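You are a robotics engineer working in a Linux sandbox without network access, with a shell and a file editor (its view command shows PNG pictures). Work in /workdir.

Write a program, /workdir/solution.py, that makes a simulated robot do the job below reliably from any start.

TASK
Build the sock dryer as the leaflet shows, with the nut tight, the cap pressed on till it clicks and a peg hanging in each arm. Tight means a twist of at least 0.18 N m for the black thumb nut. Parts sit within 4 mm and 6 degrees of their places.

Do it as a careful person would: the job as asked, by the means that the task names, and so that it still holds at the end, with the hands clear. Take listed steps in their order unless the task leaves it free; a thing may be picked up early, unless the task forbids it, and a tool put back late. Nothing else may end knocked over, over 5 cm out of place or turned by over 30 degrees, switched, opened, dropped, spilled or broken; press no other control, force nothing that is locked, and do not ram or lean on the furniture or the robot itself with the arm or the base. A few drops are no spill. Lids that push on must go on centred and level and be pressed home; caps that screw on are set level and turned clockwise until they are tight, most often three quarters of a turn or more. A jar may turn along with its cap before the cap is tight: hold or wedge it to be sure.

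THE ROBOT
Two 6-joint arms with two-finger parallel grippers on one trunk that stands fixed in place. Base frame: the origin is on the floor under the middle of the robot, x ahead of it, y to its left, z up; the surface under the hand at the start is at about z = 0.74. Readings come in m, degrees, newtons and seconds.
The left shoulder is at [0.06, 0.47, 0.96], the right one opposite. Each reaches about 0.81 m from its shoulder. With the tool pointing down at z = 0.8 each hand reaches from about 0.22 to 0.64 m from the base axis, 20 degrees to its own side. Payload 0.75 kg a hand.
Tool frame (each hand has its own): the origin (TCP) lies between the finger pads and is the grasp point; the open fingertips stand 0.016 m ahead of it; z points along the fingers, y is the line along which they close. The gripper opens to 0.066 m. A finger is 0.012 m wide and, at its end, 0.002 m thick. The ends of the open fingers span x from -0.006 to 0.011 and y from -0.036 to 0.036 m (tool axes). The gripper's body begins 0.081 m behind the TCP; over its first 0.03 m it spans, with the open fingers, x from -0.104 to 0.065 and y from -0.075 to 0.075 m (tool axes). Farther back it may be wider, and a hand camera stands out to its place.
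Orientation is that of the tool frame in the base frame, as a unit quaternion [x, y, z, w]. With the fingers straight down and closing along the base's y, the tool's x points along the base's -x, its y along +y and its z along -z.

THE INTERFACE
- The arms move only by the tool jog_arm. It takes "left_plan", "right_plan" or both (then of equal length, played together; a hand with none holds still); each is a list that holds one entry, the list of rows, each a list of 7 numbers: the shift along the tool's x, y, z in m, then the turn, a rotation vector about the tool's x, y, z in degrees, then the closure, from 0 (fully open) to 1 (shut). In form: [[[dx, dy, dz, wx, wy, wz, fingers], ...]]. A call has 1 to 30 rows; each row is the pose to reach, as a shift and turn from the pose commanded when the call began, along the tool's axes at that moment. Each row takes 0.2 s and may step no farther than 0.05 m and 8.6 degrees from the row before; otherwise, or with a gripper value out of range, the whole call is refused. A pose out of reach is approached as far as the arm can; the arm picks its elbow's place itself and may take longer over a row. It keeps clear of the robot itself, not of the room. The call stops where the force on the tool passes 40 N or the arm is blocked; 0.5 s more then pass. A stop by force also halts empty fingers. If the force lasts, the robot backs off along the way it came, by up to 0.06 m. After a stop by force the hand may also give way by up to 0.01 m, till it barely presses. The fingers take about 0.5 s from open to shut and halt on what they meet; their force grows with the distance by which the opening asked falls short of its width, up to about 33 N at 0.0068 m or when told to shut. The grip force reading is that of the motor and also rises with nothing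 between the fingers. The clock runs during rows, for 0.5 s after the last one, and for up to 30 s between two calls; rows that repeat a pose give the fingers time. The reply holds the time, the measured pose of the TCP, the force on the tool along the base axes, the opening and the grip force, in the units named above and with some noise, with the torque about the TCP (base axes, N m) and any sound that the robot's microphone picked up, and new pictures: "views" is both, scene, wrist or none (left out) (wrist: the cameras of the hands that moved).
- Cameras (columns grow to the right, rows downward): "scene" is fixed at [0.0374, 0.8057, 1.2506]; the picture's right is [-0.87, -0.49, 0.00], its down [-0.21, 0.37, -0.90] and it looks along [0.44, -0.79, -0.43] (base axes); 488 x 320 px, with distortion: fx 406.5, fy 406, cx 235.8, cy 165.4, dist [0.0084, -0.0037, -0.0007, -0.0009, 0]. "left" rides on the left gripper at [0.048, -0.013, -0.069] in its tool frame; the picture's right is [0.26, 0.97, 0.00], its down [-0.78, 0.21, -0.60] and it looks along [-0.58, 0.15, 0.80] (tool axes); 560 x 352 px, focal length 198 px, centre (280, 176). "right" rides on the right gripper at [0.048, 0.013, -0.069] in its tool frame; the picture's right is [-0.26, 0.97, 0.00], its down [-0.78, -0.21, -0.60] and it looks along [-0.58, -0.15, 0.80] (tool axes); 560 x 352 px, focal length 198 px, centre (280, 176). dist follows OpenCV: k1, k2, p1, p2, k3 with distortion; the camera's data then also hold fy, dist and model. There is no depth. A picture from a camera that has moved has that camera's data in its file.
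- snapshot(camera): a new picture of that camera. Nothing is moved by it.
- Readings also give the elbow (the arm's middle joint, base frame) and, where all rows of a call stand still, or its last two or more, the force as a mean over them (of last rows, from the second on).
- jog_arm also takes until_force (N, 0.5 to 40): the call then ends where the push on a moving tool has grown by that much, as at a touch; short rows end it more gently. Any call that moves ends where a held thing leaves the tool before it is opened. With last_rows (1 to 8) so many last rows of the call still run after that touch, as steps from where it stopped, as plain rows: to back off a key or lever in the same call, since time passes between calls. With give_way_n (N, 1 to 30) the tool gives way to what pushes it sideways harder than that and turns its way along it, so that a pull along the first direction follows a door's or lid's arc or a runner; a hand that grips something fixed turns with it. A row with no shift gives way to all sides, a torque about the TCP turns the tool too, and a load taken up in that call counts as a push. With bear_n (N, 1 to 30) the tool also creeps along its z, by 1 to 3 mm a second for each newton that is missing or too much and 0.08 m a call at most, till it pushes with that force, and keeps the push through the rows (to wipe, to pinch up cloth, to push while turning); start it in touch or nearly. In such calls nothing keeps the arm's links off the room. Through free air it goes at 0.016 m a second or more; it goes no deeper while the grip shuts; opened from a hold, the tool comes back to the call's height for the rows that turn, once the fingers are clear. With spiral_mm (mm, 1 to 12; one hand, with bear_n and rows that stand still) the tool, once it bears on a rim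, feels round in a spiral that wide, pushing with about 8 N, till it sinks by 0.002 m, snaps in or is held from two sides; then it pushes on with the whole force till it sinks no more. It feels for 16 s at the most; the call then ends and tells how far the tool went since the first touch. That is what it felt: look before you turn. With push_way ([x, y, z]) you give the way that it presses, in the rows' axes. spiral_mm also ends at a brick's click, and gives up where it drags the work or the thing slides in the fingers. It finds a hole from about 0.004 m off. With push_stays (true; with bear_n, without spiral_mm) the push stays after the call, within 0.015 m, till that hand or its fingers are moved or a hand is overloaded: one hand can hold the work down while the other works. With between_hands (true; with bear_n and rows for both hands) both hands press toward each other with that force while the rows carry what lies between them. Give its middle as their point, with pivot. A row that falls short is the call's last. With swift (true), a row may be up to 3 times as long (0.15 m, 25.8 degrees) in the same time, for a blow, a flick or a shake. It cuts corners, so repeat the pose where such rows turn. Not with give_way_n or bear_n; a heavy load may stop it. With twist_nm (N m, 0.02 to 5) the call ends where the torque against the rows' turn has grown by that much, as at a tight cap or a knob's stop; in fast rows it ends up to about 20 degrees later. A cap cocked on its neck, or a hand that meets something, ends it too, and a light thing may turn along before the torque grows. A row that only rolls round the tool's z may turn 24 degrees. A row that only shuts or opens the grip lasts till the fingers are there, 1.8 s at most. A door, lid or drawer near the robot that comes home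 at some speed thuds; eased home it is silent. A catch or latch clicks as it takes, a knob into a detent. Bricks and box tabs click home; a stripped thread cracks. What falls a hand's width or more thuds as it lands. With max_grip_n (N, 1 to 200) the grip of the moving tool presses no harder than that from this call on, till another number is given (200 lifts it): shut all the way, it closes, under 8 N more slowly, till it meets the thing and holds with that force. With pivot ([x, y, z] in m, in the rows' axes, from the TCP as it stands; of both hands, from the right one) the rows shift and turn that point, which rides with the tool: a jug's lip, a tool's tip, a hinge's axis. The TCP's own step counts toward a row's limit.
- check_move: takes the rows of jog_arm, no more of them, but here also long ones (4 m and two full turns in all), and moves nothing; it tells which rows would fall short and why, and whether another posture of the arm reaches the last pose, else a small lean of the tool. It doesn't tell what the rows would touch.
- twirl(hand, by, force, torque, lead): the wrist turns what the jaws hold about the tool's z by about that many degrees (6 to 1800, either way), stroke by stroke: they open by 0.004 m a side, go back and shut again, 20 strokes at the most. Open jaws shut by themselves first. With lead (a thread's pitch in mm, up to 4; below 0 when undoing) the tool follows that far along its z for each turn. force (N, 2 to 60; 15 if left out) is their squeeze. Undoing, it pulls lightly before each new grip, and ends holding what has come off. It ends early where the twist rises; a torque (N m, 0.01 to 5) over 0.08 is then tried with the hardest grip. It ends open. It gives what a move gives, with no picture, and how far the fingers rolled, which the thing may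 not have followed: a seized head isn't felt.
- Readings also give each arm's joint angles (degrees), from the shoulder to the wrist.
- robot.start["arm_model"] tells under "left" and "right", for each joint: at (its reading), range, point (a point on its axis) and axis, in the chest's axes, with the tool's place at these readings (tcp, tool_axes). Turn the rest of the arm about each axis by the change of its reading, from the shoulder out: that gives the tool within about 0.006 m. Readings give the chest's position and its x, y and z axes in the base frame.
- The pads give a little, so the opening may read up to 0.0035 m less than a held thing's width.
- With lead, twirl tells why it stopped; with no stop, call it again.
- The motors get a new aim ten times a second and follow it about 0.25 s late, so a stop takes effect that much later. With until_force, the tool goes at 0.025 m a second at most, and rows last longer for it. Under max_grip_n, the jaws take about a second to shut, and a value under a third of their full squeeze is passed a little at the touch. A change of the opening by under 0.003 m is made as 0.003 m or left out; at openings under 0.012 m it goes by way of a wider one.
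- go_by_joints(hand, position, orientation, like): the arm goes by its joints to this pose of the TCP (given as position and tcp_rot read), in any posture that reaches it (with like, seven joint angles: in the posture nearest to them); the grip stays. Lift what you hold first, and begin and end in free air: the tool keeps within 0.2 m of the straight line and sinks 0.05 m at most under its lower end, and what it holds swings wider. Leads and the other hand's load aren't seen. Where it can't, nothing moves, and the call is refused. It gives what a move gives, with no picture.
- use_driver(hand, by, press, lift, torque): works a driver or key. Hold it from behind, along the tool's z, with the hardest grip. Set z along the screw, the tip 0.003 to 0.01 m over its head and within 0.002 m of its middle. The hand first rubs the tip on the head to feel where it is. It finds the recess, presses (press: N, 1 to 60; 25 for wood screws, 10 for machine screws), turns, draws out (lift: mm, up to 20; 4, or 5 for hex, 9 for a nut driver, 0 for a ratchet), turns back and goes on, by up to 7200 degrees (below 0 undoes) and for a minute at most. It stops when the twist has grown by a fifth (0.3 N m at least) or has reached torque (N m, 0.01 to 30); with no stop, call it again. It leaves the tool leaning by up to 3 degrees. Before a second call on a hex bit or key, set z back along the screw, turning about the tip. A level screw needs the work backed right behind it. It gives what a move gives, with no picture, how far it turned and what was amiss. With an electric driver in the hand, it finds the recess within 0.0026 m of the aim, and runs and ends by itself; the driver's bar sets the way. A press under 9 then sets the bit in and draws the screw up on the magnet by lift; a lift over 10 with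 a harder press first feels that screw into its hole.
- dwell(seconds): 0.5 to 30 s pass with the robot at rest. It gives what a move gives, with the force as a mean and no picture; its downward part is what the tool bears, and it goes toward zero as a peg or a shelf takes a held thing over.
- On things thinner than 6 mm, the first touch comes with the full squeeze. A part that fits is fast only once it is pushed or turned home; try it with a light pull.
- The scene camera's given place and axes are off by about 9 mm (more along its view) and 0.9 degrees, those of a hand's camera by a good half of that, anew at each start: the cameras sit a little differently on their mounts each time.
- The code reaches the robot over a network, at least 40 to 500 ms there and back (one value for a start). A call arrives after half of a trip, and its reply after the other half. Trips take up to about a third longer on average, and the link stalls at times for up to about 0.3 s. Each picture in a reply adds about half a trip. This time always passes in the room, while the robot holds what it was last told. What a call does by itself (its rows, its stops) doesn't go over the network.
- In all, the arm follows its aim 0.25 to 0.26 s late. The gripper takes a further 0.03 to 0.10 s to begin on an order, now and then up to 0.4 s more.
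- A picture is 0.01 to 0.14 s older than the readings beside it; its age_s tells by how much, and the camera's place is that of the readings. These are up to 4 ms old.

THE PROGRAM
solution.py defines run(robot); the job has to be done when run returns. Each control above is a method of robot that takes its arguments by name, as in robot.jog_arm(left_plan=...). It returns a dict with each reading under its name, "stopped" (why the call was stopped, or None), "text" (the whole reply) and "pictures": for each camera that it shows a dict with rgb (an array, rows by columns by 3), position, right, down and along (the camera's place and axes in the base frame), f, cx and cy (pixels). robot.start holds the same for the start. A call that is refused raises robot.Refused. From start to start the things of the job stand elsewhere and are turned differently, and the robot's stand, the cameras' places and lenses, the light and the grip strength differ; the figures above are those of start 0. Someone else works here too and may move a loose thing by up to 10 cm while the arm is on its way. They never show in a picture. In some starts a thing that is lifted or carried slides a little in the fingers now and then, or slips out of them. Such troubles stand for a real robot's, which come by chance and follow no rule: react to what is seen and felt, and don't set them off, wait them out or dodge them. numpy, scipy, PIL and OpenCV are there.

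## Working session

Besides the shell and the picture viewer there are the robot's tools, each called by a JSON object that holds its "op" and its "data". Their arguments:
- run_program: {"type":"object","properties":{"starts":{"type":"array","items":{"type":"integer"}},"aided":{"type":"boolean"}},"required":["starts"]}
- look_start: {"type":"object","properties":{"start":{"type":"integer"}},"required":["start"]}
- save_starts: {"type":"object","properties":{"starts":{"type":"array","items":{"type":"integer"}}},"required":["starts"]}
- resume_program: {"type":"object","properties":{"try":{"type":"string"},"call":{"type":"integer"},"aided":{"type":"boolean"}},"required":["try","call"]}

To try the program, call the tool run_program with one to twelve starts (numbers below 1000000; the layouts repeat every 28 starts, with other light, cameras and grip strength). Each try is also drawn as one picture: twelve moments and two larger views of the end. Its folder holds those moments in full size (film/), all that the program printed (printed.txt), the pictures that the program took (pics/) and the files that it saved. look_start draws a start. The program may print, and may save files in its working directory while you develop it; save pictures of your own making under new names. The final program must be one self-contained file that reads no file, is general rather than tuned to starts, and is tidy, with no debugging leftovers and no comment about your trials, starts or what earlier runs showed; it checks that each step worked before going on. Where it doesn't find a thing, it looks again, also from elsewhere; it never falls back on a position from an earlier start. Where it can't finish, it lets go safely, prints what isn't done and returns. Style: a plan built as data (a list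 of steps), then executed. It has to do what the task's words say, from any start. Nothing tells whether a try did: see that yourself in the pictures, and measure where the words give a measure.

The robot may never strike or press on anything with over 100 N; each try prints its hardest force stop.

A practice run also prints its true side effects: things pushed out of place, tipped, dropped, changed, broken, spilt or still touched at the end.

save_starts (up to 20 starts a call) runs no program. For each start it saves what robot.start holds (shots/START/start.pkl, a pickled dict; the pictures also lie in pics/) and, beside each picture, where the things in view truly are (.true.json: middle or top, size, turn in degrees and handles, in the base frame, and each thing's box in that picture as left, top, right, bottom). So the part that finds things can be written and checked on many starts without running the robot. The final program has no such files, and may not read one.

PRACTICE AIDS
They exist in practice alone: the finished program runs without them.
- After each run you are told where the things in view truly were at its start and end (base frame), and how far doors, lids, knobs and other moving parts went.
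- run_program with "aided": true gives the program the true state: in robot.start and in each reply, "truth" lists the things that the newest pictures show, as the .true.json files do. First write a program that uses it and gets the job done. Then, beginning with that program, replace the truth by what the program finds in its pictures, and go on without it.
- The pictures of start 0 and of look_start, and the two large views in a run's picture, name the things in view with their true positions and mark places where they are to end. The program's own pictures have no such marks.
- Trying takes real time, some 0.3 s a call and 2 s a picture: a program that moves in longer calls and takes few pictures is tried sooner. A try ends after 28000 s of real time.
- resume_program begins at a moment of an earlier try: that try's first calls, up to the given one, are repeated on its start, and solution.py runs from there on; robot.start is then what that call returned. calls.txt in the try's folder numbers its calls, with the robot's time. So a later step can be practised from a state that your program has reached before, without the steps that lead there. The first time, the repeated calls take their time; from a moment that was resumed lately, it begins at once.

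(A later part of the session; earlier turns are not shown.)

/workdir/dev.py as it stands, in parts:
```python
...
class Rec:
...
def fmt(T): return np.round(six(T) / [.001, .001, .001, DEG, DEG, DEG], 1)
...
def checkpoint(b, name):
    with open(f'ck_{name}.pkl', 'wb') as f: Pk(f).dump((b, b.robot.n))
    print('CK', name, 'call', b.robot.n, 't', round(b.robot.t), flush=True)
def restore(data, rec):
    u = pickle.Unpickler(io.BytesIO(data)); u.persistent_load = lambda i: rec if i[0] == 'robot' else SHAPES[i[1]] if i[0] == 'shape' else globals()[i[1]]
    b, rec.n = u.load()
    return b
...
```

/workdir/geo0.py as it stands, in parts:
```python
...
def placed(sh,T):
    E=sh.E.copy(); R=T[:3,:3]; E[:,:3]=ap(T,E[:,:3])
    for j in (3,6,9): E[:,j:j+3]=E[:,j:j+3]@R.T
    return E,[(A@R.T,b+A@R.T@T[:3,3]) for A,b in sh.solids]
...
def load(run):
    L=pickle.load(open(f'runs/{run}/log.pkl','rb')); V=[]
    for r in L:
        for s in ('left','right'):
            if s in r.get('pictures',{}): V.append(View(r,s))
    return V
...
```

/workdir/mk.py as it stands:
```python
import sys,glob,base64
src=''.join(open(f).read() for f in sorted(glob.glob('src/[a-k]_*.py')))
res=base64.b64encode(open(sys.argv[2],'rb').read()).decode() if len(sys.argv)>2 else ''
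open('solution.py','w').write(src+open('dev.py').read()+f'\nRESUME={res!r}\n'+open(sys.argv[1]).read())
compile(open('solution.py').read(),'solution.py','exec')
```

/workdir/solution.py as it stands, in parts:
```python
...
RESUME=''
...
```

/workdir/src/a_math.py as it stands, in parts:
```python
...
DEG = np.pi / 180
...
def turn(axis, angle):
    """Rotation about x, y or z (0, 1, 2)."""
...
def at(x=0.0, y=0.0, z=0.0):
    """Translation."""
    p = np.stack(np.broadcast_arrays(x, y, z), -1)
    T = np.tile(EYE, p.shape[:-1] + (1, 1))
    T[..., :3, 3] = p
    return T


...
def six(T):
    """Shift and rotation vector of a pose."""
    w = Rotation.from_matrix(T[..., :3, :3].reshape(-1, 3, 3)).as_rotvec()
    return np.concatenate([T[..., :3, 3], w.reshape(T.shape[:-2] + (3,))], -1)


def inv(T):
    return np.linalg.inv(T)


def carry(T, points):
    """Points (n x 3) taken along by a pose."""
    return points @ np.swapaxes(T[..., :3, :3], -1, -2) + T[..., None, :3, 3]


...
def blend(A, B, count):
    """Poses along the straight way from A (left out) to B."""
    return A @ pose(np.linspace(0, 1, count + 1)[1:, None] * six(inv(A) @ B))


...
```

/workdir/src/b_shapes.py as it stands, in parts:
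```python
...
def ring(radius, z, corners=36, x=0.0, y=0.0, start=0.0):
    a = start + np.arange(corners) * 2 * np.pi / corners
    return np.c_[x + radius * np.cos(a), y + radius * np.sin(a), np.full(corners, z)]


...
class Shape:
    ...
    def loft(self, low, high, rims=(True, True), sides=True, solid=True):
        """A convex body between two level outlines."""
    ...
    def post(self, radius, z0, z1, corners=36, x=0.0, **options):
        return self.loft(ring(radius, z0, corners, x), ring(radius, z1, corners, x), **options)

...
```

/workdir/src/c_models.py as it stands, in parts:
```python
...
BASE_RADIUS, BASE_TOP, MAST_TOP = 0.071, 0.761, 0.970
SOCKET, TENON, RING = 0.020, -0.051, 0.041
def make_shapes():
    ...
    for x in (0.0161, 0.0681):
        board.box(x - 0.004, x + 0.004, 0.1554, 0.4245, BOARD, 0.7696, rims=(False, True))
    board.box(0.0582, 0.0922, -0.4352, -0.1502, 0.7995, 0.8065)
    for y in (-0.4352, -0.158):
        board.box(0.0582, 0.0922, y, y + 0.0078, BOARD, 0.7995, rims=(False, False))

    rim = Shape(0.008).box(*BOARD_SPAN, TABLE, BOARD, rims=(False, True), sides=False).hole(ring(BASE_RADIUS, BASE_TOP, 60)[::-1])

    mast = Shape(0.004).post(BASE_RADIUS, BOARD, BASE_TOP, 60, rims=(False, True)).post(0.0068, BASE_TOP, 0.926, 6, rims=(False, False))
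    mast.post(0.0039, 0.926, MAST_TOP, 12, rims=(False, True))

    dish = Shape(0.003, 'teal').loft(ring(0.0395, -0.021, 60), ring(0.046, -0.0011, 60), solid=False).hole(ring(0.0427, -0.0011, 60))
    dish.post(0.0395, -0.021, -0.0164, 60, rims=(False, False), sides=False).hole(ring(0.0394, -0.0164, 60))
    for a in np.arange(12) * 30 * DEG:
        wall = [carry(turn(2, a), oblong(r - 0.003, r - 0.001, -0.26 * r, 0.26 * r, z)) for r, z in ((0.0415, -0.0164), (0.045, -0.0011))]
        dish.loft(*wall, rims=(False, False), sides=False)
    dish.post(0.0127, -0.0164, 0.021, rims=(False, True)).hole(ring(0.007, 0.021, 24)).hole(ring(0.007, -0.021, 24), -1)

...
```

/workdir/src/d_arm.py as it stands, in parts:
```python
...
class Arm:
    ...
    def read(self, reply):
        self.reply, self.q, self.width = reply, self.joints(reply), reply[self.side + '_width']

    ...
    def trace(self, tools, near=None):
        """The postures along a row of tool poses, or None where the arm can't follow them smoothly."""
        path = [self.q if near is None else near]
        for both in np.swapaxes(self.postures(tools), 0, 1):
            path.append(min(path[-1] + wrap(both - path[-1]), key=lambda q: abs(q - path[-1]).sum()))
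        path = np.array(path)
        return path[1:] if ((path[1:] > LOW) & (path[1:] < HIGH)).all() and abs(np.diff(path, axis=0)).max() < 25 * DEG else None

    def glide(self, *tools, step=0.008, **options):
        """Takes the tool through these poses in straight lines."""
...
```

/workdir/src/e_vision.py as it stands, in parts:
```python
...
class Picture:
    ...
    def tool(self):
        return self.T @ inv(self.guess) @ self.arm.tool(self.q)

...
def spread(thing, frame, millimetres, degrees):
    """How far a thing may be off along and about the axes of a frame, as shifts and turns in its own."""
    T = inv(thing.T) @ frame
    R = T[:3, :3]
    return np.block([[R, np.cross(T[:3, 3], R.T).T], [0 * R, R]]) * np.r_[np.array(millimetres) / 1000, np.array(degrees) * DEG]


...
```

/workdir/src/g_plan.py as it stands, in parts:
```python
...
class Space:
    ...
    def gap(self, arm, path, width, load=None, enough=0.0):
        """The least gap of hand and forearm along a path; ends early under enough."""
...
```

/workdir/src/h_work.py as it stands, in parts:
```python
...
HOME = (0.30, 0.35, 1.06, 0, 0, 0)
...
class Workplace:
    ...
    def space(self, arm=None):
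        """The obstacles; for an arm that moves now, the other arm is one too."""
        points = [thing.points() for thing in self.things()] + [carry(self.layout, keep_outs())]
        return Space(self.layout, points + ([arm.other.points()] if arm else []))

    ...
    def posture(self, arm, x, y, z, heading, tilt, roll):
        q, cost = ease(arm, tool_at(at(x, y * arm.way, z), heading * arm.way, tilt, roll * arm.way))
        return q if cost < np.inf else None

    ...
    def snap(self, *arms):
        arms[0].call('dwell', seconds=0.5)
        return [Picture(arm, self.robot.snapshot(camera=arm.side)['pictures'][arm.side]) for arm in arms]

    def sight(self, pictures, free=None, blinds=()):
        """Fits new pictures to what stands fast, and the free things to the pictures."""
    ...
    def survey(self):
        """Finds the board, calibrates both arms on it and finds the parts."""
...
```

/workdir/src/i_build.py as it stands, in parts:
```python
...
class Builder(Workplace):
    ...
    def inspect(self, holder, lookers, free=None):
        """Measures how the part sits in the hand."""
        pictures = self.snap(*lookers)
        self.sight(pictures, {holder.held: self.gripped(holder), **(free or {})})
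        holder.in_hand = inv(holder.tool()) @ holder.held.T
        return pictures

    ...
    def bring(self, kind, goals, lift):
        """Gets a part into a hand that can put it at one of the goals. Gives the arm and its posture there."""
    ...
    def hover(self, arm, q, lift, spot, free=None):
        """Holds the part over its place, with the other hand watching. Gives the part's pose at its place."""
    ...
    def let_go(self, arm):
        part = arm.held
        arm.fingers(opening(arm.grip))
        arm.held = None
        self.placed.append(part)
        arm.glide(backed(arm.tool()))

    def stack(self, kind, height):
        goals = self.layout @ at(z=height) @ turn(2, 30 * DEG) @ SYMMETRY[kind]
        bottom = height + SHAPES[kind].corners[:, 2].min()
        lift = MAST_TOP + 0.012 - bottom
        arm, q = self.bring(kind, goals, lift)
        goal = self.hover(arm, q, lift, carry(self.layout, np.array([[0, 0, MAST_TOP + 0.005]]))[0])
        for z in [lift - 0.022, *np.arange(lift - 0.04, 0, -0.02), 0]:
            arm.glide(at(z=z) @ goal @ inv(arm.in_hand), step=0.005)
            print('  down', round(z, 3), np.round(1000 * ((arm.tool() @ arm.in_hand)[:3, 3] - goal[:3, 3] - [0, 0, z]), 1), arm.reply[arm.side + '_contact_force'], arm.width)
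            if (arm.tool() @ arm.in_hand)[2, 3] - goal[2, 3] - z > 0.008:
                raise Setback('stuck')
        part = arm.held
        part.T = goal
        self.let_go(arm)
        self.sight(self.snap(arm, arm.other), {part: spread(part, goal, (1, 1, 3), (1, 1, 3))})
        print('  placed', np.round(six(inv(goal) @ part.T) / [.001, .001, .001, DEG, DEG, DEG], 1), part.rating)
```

View /workdir/runs/013_start0/film.png

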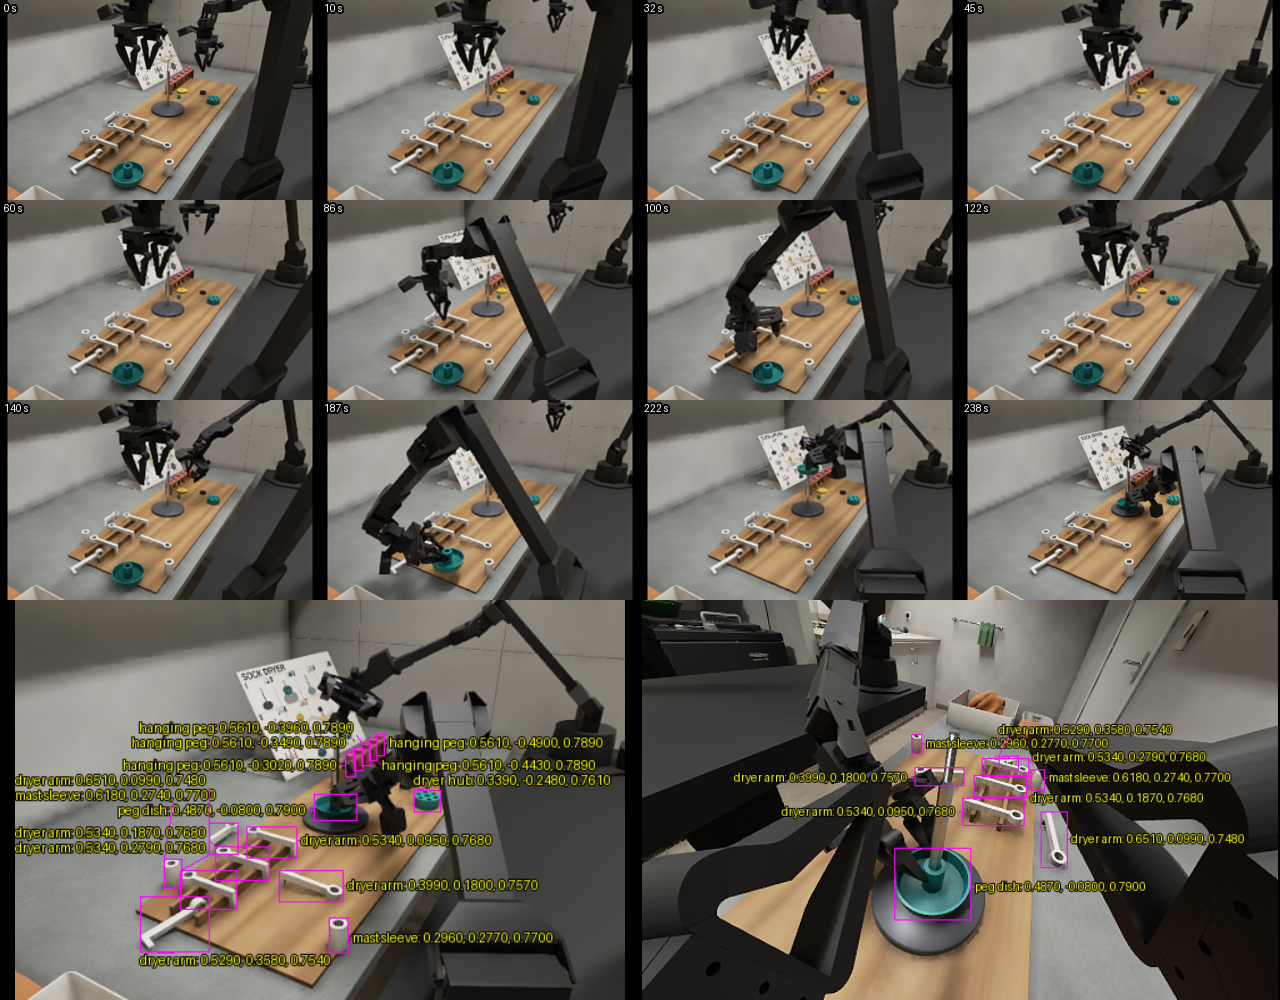

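View /workdir/runs/013_start0/o0107.jpg

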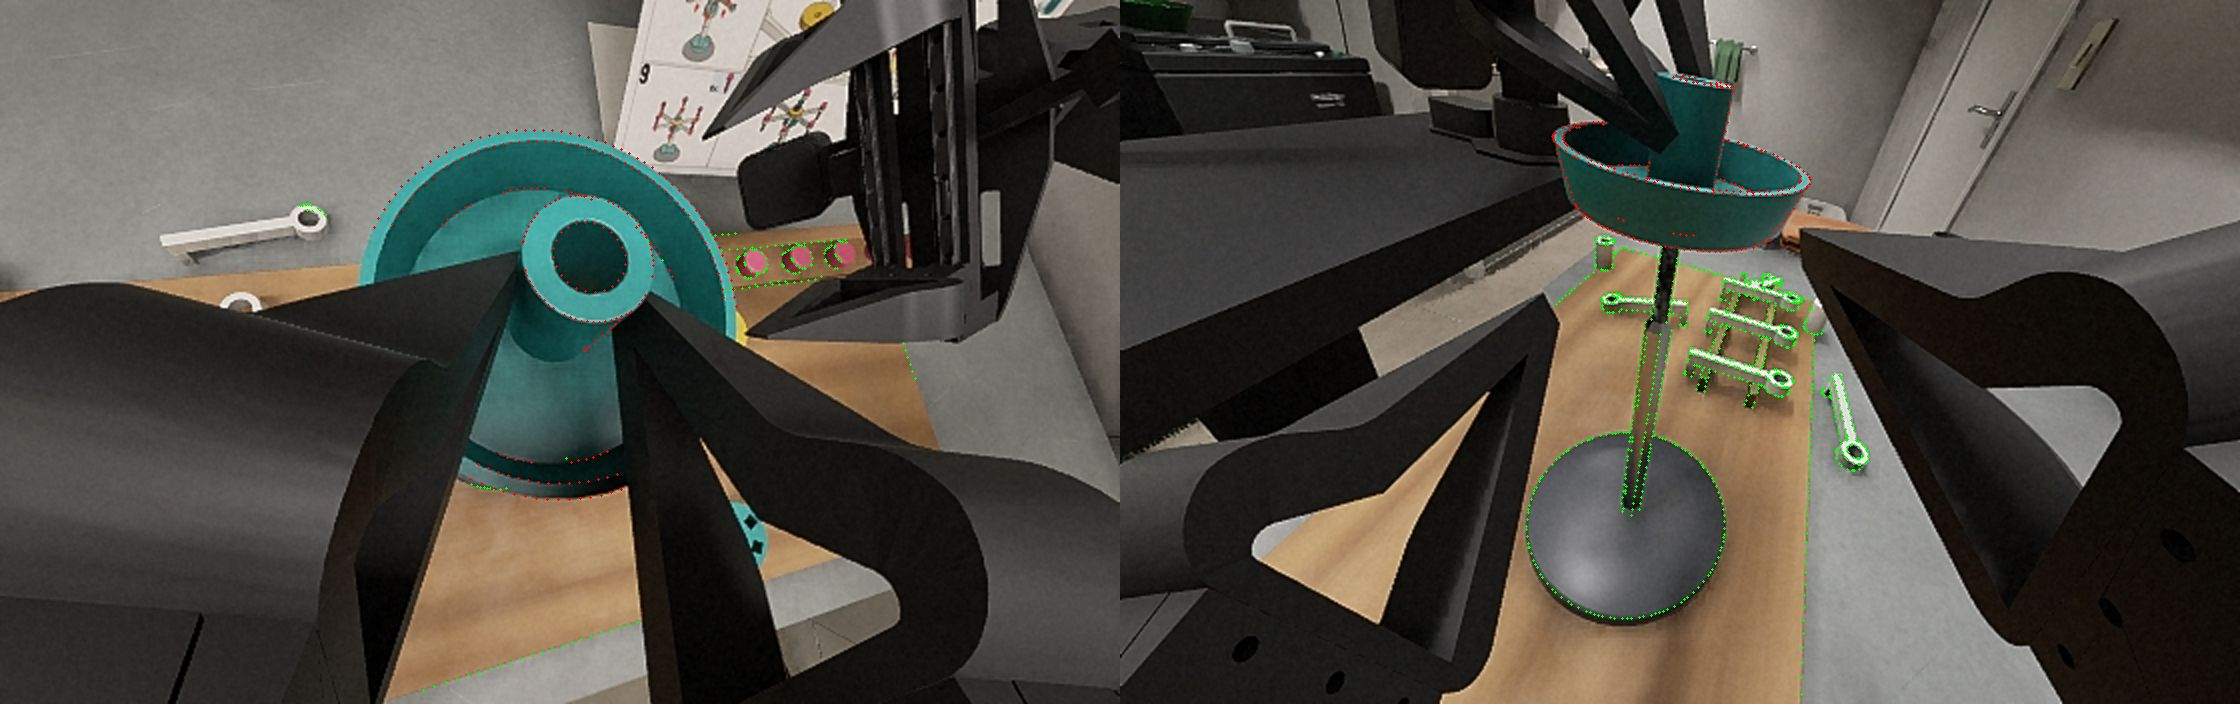

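```bash
cd /workdir; ls runs/013_start0 runs/013_start0/pics | head -70; cat > t23.py <<'E'
import cv2,numpy as np,glob
fs=sorted(glob.glob('runs/013_start0/pics/*right.png'))
im=cv2.imread(fs[-1]); c=im[200:320,200:320]
c=(255*(c/255.)**0.6).astype(np.uint8)
c2=im[90:210,210:330]; c2=(255*(c2/255.)**0.6).astype(np.uint8)
cv2.imwrite('v/a.png',cv2.resize(np.hstack([c,c2]),None,fx=6,fy=6,interpolation=cv2.INTER_CUBIC))
E
python3 t23.py
```

```text
runs/013_start0:
calls.txt
ck_survey.pkl
film
film.png
log.pkl
o0088.jpg
o0095.jpg
o0101.jpg
o0107.jpg
pics
printed.txt
solution.py

runs/013_start0/pics:
000_left.json
000_left.png
000_right.json
000_right.png
000_scene.json
000_scene.png
010_left.json
010_left.png
014_left.json
014_left.png
018_left.json
018_left.png
023_left.json
023_left.png
027_left.json
027_left.png
032_right.json
032_right.png
035_right.json
035_right.png
039_right.json
039_right.png
044_right.json
044_right.png
048_right.json
048_right.png
053_left.json
053_left.png
056_left.json
056_left.png
060_left.json
060_left.png
064_left.json
064_left.png
067_left.json
067_left.png
071_left.json
071_left.png
074_left.json
074_left.png
078_left.json
078_left.png
083_right.json
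083_right.png
087_right.json
087_right.png
091_right.json
091_right.png
094_right.json
094_right.png
098_right.json
098_right.png
102_right.json
102_right.png
108_left.json
```

View /workdir/v/a.png

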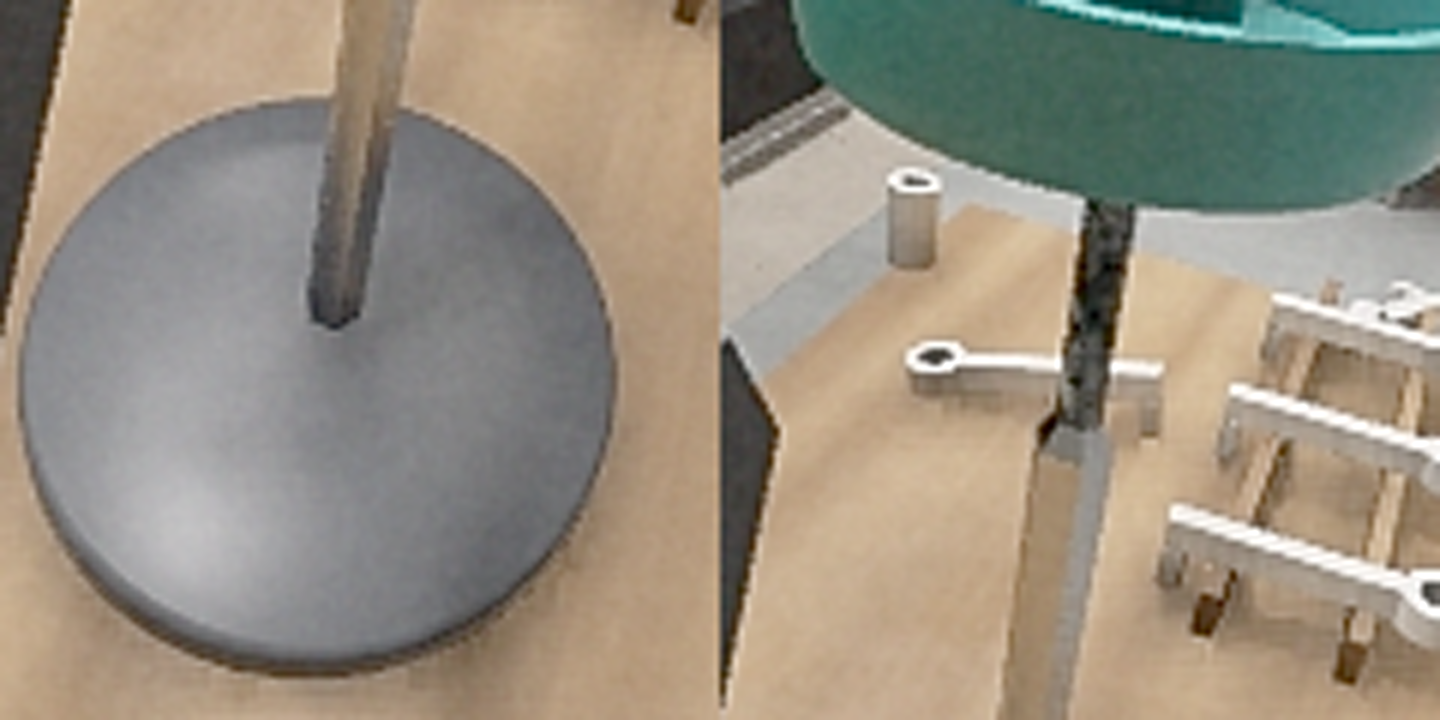

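```bash
cd /workdir; tail -5 runs/013_start0/calls.txt | cut -c1-300; sed -n 80,100p runs/013_start0/calls.txt | cut -c1-200; python3 - <<'E'
import pickle
L,st=pickle.load(open('runs/013_start0/log.pkl','rb'))
print(L[-1][2]['text'])
for t in st['truth'][:3]: print(t)
E
```

```text
120 231.5 s jog_arm
121 233.3 s jog_arm
122 234.9 s jog_arm
123 236.5 s jog_arm
124 237.7 s jog_arm
80 133.4 s snapshot
81 139.6 s jog_arm
82 140.7 s dwell
83 140.8 s snapshot
84 144.1 s jog_arm
85 175.6 s jog_arm
86 176.8 s jog_arm
87 177.9 s dwell
88 178.0 s snapshot
89 179.7 s jog_arm
90 181.1 s jog_arm
91 182.7 s jog_arm
92 184.7 s jog_arm
93 186.9 s jog_arm
94 188.0 s dwell
95 188.1 s snapshot
96 195.2 s jog_arm
97 199.7 s jog_arm
98 204.9 s jog_arm
99 206.0 s dwell
100 206.1 s snapshot
time_s: 237.7
left_position: [0.4826, -0.063, 0.794]
left_tcp_rot: [0.904, -0.125, 0.404, 0.069]
left_contact_force: [-7.4, 6.7, 8.1]
left_torque: [0.01, 0.05, 0.03]
left_width: 0.0233
left_grip_force: 23.2
left_joint angles: [60.1, 60.8, 0.0, 54.3, -54.0, 38.7, -99.8]
left_elbow: [0.2049, 0.2181, 1.0538]
right_position: [0.5142, -0.1636, 0.9861]
right_tcp_rot: [0.295, 0.637, 0.529, -0.477]
right_contact_force: [-1.2, 0.2, 0.4]
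right_torque: [0.01, 0.01, 0.01]
right_width: 0.0659
right_grip_force: 0.2
right_joint angles: [12.7, 46.9, 0.0, 70.5, 88.7, 94.4, 39.5]
right_elbow: [0.3131, -0.413, 1.1212]
left joints allow a turn about the tool's z of: [70.0, -270.0]
chest position: [-0.0004, 0.0002, 0.9599]
chest axes: [[1.0, 0.0, 0.0003], [0.0, 1.0, -0.0002], [-0.0003, 0.0002, 1.0]]
{'name': 'peg dish', 'centre': [0.388, 0.349, 0.77], 'size': [0.09, 0.09, 0.042], 'yaw': -117.0, 'tilt': 0, 'foot_top_z': [0.749, 0.791]}
{'name': 'mast sleeve', 'centre': [0.296, 0.277, 0.77], 'size': [0.026, 0.026, 0.042], 'yaw': 25.0, 'tilt': 0, 'foot_top_z': [0.749, 0.791]}
{'name': 'mast sleeve', 'centre': [0.618, 0.274, 0.77], 'size': [0.026, 0.026, 0.042], 'yaw': -71.0, 'tilt': 0, 'foot_top_z': [0.749, 0.791]}
```

```bash
cd /workdir; python3 - <<'E'
s=open('src/c_models.py').read()
s=s.replace("""post(0.0068, BASE_TOP, 0.926, 6, rims=(False, False))
    mast.post(0.0039, 0.926, MAST_TOP, 12, rims=(False, True))""","""post(0.0068, 0.769, 0.924, 6, rims=(False, False))
    mast.loft(ring(BASE_RADIUS, BASE_TOP, 12), ring(0.01, 0.769, 12), rims=(False, False), sides=False)
    mast.post(0.0039, 0.928, MAST_TOP, 12, rims=(False, True))""")
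open('src/c_models.py','w').write(s)
E
cat > s1.py <<'E'
def script(b):
    if not RESUME: b.survey(); print([(t.kind,round(float(getattr(t,'rating',0)),2)) for t in b.loose[6:]]); checkpoint(b,'survey')
    for i,(k,z) in enumerate([('dish',.790),('sleeve',.832),('sleeve',.874),('hub',.9067)]):
        b.stack(k,z); checkpoint(b,f'{k}{i}')
E
sed -i 's/\*np.arange(lift - 0.04, 0, -0.02), 0\]/*np.arange(lift - 0.04, 0.005, -0.04), 0]/' src/i_build.py
python3 mk.py s1.py runs/013_start0/ck_survey.pkl
```

```text
(no output)
```

{"op": "resume_program", "data": {"try": "013_start0", "call": 84, "aided": true}}

```text
start 0: the program ran to its end; ended at 426 s after 159 calls; force stops 0; side effects: none; picture: runs/014_start0/film.png
truly, at the start (base frame, m): peg dish middle [0.388, 0.349, 0.77], turned -117.0 degrees; mast sleeve middle [0.296, 0.277, 0.77], turned 25.0 degrees; mast sleeve middle [0.618, 0.274, 0.77], turned -71.0 degrees; dryer hub middle [0.339, -0.248, 0.761], turned 121.0 degrees; dryer arm middle [0.529, 0.358, 0.754], turned -111.0 degrees; hanging peg middle [0.561, -0.255, 0.789], turned -90.0 degrees; dryer arm middle [0.534, 0.279, 0.768], turned 0.0 degrees; hanging peg middle [0.561, -0.302, 0.789], turned -90.0 degrees; dryer arm middle [0.399, 0.18, 0.757], turned -171.0 degrees; hanging peg middle [0.561, -0.349, 0.789], turned -90.0 degrees; dryer arm middle [0.534, 0.187, 0.768], turned 0.0 degrees; hanging peg middle [0.561, -0.396, 0.789], turned -90.0 degrees; dryer arm middle [0.651, 0.099, 0.748], turned -77.0 degrees; hanging peg middle [0.561, -0.443, 0.789], turned -90.0 degrees; dryer arm middle [0.534, 0.095, 0.768], turned 0.0 degrees; hanging peg middle [0.561, -0.49, 0.789], turned -90.0 degrees
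truly, at the end (base frame, m): peg dish middle [0.486, -0.08, 0.79], turned -62.0 degrees; mast sleeve middle [0.486, -0.08, 0.832], turned -104.0 degrees; mast sleeve middle [0.486, -0.079, 0.874], turned -163.0 degrees; dryer hub middle [0.486, -0.08, 0.907], turned -90.0 degrees; dryer arm middle [0.529, 0.358, 0.754], turned -111.0 degrees; hanging peg middle [0.561, -0.255, 0.789], turned -90.0 degrees; dryer arm middle [0.534, 0.279, 0.768], turned 0.0 degrees; hanging peg middle [0.561, -0.302, 0.789], turned -90.0 degrees; dryer arm middle [0.399, 0.18, 0.757], turned -171.0 degrees; hanging peg middle [0.561, -0.349, 0.789], turned -90.0 degrees; dryer arm middle [0.534, 0.187, 0.768], turned 0.0 degrees; hanging peg middle [0.561, -0.396, 0.789], turned -90.0 degrees; dryer arm middle [0.651, 0.099, 0.748], turned -77.0 degrees; hanging peg middle [0.561, -0.443, 0.789], turned -90.0 degrees; dryer arm middle [0.534, 0.095, 0.768], turned 0.0 degrees; hanging peg middle [0.561, -0.49, 0.789], turned -90.0 degrees
 passes 0 w 0.026 part [0.29  0.277 0.771] pad [ 0.    -0.     0.008] z [-0.18  0.75 -0.63] q [-51.  44.  96.  15.  89.  18.]
   sight 130 sleeve 0.98/108 [-0.1 -0.2 -0.4  0.3  0.6 -0.9] l 0.3
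   sight 138 sleeve 0.79/103 [-0.2  0.7  0.4  0.7  0.2  0.2] l 0.3
   sight 144 sleeve 0.94/142 [-0.3  0.3  0.9 -0.2  0.   0.5] l 0.6 r 0.3
   sight 152 sleeve 0.95/148 [0.2 0.2 0.2 0.1 0.  0.3] l 0.6 r 0.3
  down 0.149 [-0.4  0.5 -0.3] [0.4, 0.0, 0.4] 0.0237
  down 0.131 [-0.4 -0.6  2.2] [1.3, -0.9, 1.4] 0.0237
  down 0.091 [-0.1 -0.   1.9] [0.4, -0.6, 0.3] 0.0237
  down 0.051 [0.3 0.2 0.2] [-0.5, 1.4, 1.2] 0.0241
  down 0.011 [ 0.  -0.8  2.7] [0.7, -0.9, 0.9] 0.0241
  down 0 [-0.4 -0.5  2.8] [-0.1, -0.1, 0.1] 0.0237
   sight 168 sleeve 0.98/143 [-0.4  0.1  0.5 -0.1 -0.2 -0.9] l 0.4 r 0.2
  placed [-0.4  0.1  0.5 -0.1 -0.2 -0.9] 0.9790209790209791
CK sleeve1 call 168 t 288
   plan 1.7s cost 1.9 left passes 0 w 0.026 part [0.612 0.274 0.77 ] pad [ 0.    -0.     0.014] z [ 0.72  0.27 -0.64] q [ -30.   46.   86.   72.   39. -110.]
   sight 174 sleeve 0.98/112 [ 0.7 -0.3  0.  -0.4 -0.7  0.2] l 0.8
   sight 181 sleeve 1.00/105 [-1.1  1.1  0.3  0.9  0.3  0.3] l 0.4
   sight 186 sleeve 0.98/147 [-0.8 -0.4  0.2 -0.2  0.3 -0.1] l 0.9 r 0.7
   sight 192 sleeve 0.98/141 [-0.2  0.1  0.2  0.1 -0.   0.2] l 1.1 r 0.6
  down 0.107 [0.6 0.2 1.9] [-0.5, -0.2, -0.6] 0.0252
  down 0.089 [1.  0.4 0.9] [-0.1, 0.4, 1.2] 0.0252
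  down 0.049 [ 0.5 -0.6  1.1] [1.3, -0.3, 1.3] 0.0252
  down 0.009 [-0.2 -1.2  5.6] [-3.1, 5.6, 3.8] 0.0252
  down 0 [-0.2 -0.5  3.6] [-0.5, 0.3, 0.2] 0.0252
   sight 207 sleeve 0.95/174 [-0.2  0.6  0.6  0.4 -0.6 -0.3] l 0.7 r 0.5
  placed [-0.2  0.6  0.6  0.4 -0.6 -0.3] 0.9482758620689655
CK sleeve2 call 207 t 360
   plan 6.3s cost 0.8 right passes 0 w 0.058 part [ 0.333 -0.248  0.762] pad [ 0. -0. -0.] z [-0.24 -0.25 -0.94] q [39. 36. 99. -1. 66. -4.]
   sight 212 hub 0.98/205 [ 0.3 -0.   0.5 -0.5 -0.7  0.1] r 0.3
   sight 219 hub 0.91/198 [-0.2  0.5  0.4 -0.2  0.4 -0.3] r 0.3
   sight 225 hub 0.98/284 [-0.7 -1.1 -0.   0.8  0.7 -0. ] r 1.5 l 0.8
   sight 230 hub 0.97/283 [-0.1 -0.3 -0.1  0.  -0.2  0.1] r 1.6 l 0.6
  down 0.065 [-0.3  0.5 -2. ] [0.5, 0.2, 0.9] 0.057
  down 0.047 [-0.2  0.8 -0.9] [-1.4, -0.5, -0.4] 0.057
  down 0.007 [0.1 1.2 0.5] [0.2, 0.6, 0.0] 0.057
  down 0 [0.3 1.2 1.1] [-2.2, -0.1, 4.1] 0.057
   sight 243 hub 0.96/334 [-0.5 -0.4  1.3 -0.1  0.1  0. ] r 1.0 l 0.3
  placed [-0.5 -0.4  1.3 -0.1  0.1  0. ] 0.9580838323353293
CK hub3 call 243 t 425
```

```bash
cd /workdir; cat > s2.py <<'E'
def off(arm, goal): return fmt(inv(goal) @ arm.tool() @ arm.in_hand)
def script(b):
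    hub = b.placed[-1]
    for a in (30, 330, 90):
        frame = hub.T @ turn(2, np.round(six(inv(hub.T) @ b.layout @ turn(2, a * DEG))[5] / (60 * DEG)) * 60 * DEG)
        goal = frame @ at(SOCKET - TENON, 0, 0.0117 - 0.0031)
        arm, q = b.bring('arm', goal[None], 0.024)
        spot = carry(frame, np.array([[SOCKET, 0, 0.016]]))[0]
        b.hover(arm, q, 0.024, spot)
        checkpoint(b, f'hover{a}')
        print('  hover', off(arm, goal))
        for z in (0.019, 0.012, 0.006, -0.003):
            arm.glide(at(z=z) @ goal @ inv(arm.in_hand), step=0.003)
            print('  down', z, off(arm, goal), arm.reply[arm.side + '_contact_force'], arm.width)
            b.inspect(arm, [arm, arm.other])
            print('     seen', off(arm, goal))
        if off(arm, goal)[2] > 4: return
        part = arm.held
        b.let_go(arm)
        b.sight(b.snap(arm, arm.other), {part: spread(part, goal, (1, 1, 3), (3, 3, 3))})
        print('  placed', fmt(inv(goal) @ part.T))
        checkpoint(b, f'arm{a}')
E
python3 mk.py s2.py runs/014_start0/ck_hub3.pkl
```

```text
(no output)
```

{"op": "resume_program", "data": {"try": "014_start0", "call": 243, "aided": true}}

```text
start 0: the program ran to its end; ended at 529 s after 65 calls; force stops 0; side effects: none; picture: runs/015_start0/film.png
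truly, at the start (base frame, m): peg dish middle [0.388, 0.349, 0.77], turned -117.0 degrees; mast sleeve middle [0.296, 0.277, 0.77], turned 25.0 degrees; mast sleeve middle [0.618, 0.274, 0.77], turned -71.0 degrees; dryer hub middle [0.339, -0.248, 0.761], turned 121.0 degrees; dryer arm middle [0.529, 0.358, 0.754], turned -111.0 degrees; hanging peg middle [0.561, -0.255, 0.789], turned -90.0 degrees; dryer arm middle [0.534, 0.279, 0.768], turned 0.0 degrees; hanging peg middle [0.561, -0.302, 0.789], turned -90.0 degrees; dryer arm middle [0.399, 0.18, 0.757], turned -171.0 degrees; hanging peg middle [0.561, -0.349, 0.789], turned -90.0 degrees; dryer arm middle [0.534, 0.187, 0.768], turned 0.0 degrees; hanging peg middle [0.561, -0.396, 0.789], turned -90.0 degrees; dryer arm middle [0.651, 0.099, 0.748], turned -77.0 degrees; hanging peg middle [0.561, -0.443, 0.789], turned -90.0 degrees; dryer arm middle [0.534, 0.095, 0.768], turned 0.0 degrees; hanging peg middle [0.561, -0.49, 0.789], turned -90.0 degrees
truly, at the end (base frame, m): peg dish middle [0.486, -0.08, 0.79], turned -60.0 degrees; mast sleeve middle [0.486, -0.08, 0.832], turned -105.0 degrees; mast sleeve middle [0.486, -0.08, 0.874], turned -162.0 degrees; dryer hub middle [0.486, -0.08, 0.907], turned -89.0 degrees; dryer arm middle [0.529, 0.358, 0.754], turned -111.0 degrees; hanging peg middle [0.561, -0.255, 0.789], turned -90.0 degrees; dryer arm middle [0.534, 0.279, 0.768], turned 0.0 degrees; hanging peg middle [0.561, -0.302, 0.789], turned -90.0 degrees; dryer arm middle [0.547, -0.044, 0.913], turned 31.0 degrees; hanging peg middle [0.561, -0.349, 0.789], turned -90.0 degrees; dryer arm middle [0.534, 0.187, 0.768], turned 0.0 degrees; dryer arm middle [0.651, 0.099, 0.748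], turned -77.0 degrees; hanging peg middle [0.561, -0.443, 0.789], turned -90.0 degrees; dryer arm middle [0.534, 0.095, 0.768], turned 0.0 degrees; hanging peg middle [0.561, -0.49, 0.789], turned -90.0 degrees; clamp disc middle [0.517, -0.297, 0.753], turned -176.0 degrees
   plan 6.8s cost 5.8 left passes 1 w 0.0264 part [0.392 0.18  0.757] pad [0.041 0.    0.011] z [ 0.81  0.12 -0.58] q [-66.  37. 121. -97. -53.  29.]
   sight 249 arm 0.90/143 [-0.3 -0.2  0.2 -0.2  0.4 -0.1] l 0.6
   sight 258 arm 0.98/121 [ 2.2 -0.9 -0.5  0.3 -0.4  0.6] l 1.4
   sight 264 arm 0.71/263 [ 0.  -0.7 -0.2  1.1 -0.7  0.1] r 1.4 l 2.1
   sight 274 arm 0.95/57 [-3.4 -1.9 -1.8  0.6  3.5 -1.4] r 1.3
   sight 279 arm 0.68/114 [ 0.9  0.9  0.5  0.4 -1.7  0.3] r 0.6 l 0.5
   sight 286 arm 0.76/120 [-0.1  0.2  0.9 -0.2 -1.1  0.4] r 1.0 l 0.4
CK hover30 call 287 t 512
  hover [-0.5  0.2 23.9  0.2  0.1  0. ]
  down 0.019 [ 0.7 -0.1 21.  -0.  -0.1  0. ] [0.3, -0.5, 1.1] 0.0078
   sight 291 arm 0.85/107 [-0.2 -0.1 -0.1 -0.1 -0.1 -0.1] r 0.2 l 0.4
     seen [ 0.4 -0.2 20.5 -0.  -0.2 -0.1]
  down 0.012 [ 0.4  0.1 12.7 -0.1 -0.1  0. ] [-0.2, 0.9, 0.1] 0.0078
   sight 295 arm 0.84/68 [ 0.   0.7  0.2 -0.1  0.7  0.2] r 0.7 l 0.3
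     seen [ 0.4  0.5 11.2 -0.3  0.7  0.2]
  down 0.006 [-0.2  1.1  6.1  0.1  0.1  0.4] [-0.5, 0.4, 1.1] 0.0078
   sight 299 arm 0.84/51 [-0.3 -0.  -0.1 -0.6  0.6  0.2] r 0.3 l 0.3
     seen [-0.6  1.   5.6 -0.5  0.7  0.6]
  down -0.003 [ 0.8  0.8  0.2 -0.1 -0.4  0.3] [-3.2, -1.8, 4.9] 0.0078
   sight 303 arm 0.81/31 [-0.4 -0.5 -0.6  0.5  1.5 -0.4] r 0.2 l 0.6
     seen [ 0.4  0.5 -0.6  0.5  1.1 -0.1]
   sight 308 arm 0.89/158 [-0.7  0.  -3.  -1.9  3.7  0.6] r 0.4 l 0.5
  placed [-0.4  0.6 -3.5 -1.4  4.8  0.6]
CK arm30 call 308 t 529
   plan 3.5s cost 4.4 left passes 1 w 0.0092 part [0.529 0.279 0.768] pad [-0.04 -0.    0.01] z [ 0.26  0.   -0.97] q [-25.  31. 101.   8.  35. -34.]
Traceback (most recent call last):
  File "solution.py", line 1189, in park
    self.travel(arm, home)
    ~~~~~~~~~~~^^^^^^^^^^^
  File "solution.py", line 1179, in travel
    if not arm.follow(self.space(arm).route(arm, q) if self.layout is not None else [q]):
                      ~~~~~~~~~~~~~~~~~~~~~^^^^^^^^
  File "solution.py", line 1009, in route
    raise Setback(f'no free way for the {arm.side} arm')
<run_path>.Setback: no free way for the right arm
```

View /workdir/runs/015_start0/o0286.jpg

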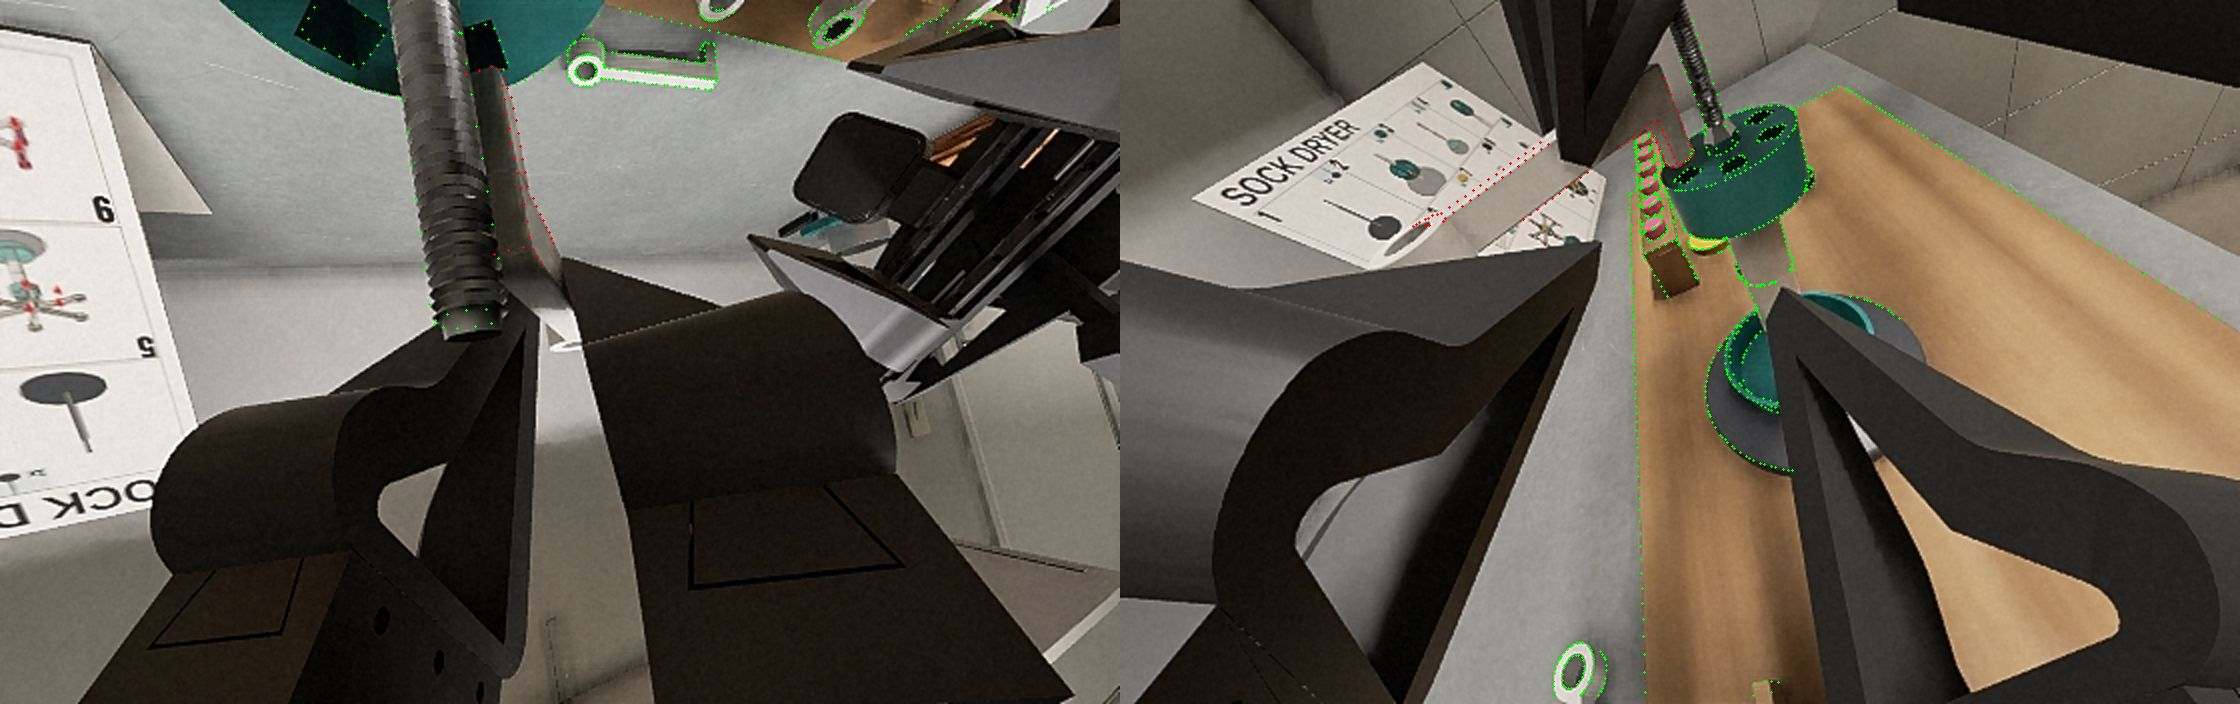

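View /workdir/runs/015_start0/o0308.jpg

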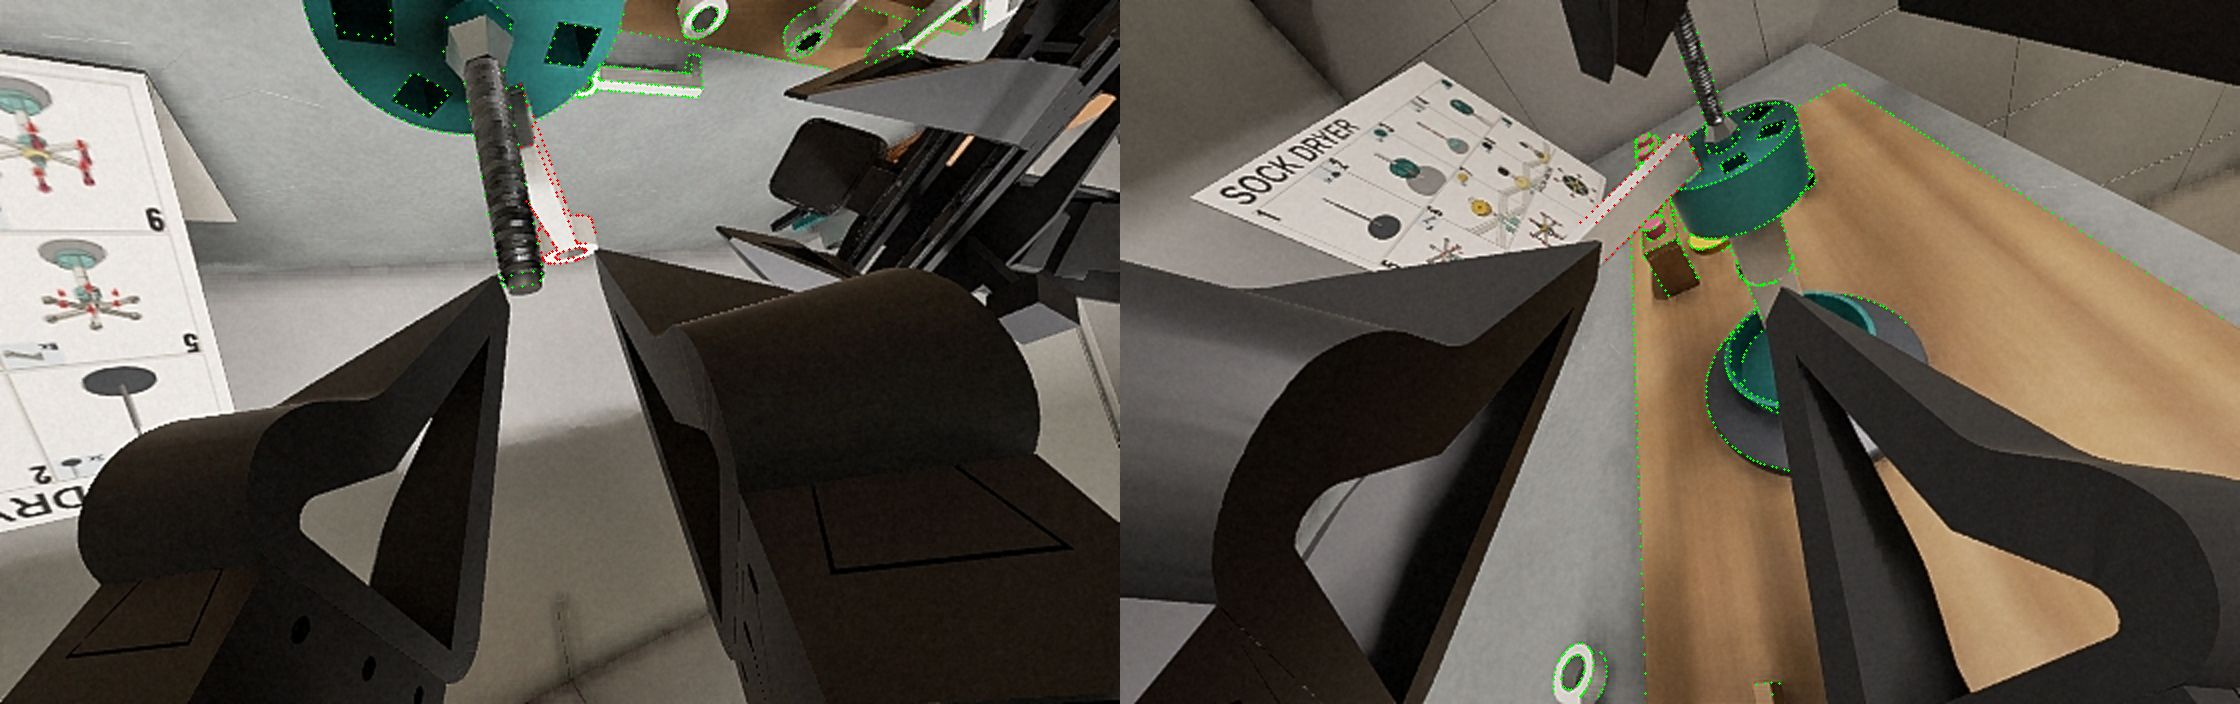

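```bash
cd /workdir; export OMP_NUM_THREADS=1 OPENBLAS_NUM_THREADS=1; cat > ck.py <<'E'
import glob,sys
for f in sorted(glob.glob('src/[a-k]_*.py')): exec(compile(open(f).read(),f,'exec'))
exec(open('dev.py').read())
class Fk:
    start=None; Refused=KeyError
def load(f): return restore(open(f,'rb').read(),Rec(Fk()))
E
cat > t24.py <<'E'
exec(open('ck.py').read())
b=load('runs/015_start0/ck_arm30.pkl'); l,r=b.arms
sp=b.space(r); print(sp.gap(r,r.q[None],r.width,None,-1), b.space().gap(r,r.q[None],r.width,None,-1), r.q/DEG, r.tool())
for d in (0.01,0.02,.04,.06):
    q=r.trace(blend(r.tool(),at(z=d)@r.tool(),5))
    print(d, q is not None and sp.gap(r,q[-1:],r.width,None,-1))
for lift in (2,4,8,20): print(lift, sp.gap(r,(r.q-[0,lift*DEG,0,0,0,0])[None],r.width,None,-1))
home=b.posture(r,*HOME); print(sp.gap(r,home[None],r.width,None,-1), home/DEG, r.tool(home)[:3,3])
E
python3 t24.py
```

```text
0.010432482 0.010432482 [ 44.663  23.769  85.571 -22.308  27.594  32.5  ] [[-0.59  -0.508  0.628  0.499]
 [-0.341  0.861  0.376 -0.069]
 [-0.732  0.008 -0.681  0.975]
 [ 0.     0.     0.     1.   ]]
0.01 0.010231499
0.02 0.016296692
0.04 0.026999999
0.06 0.026999999
2 0.016296692
4 0.026999999
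8 0.026999999
20 0.026999999
0.026999999 [ 24.469 -14.681 103.925   1.118  92.093  25.759] [ 0.305 -0.35   1.071]
```

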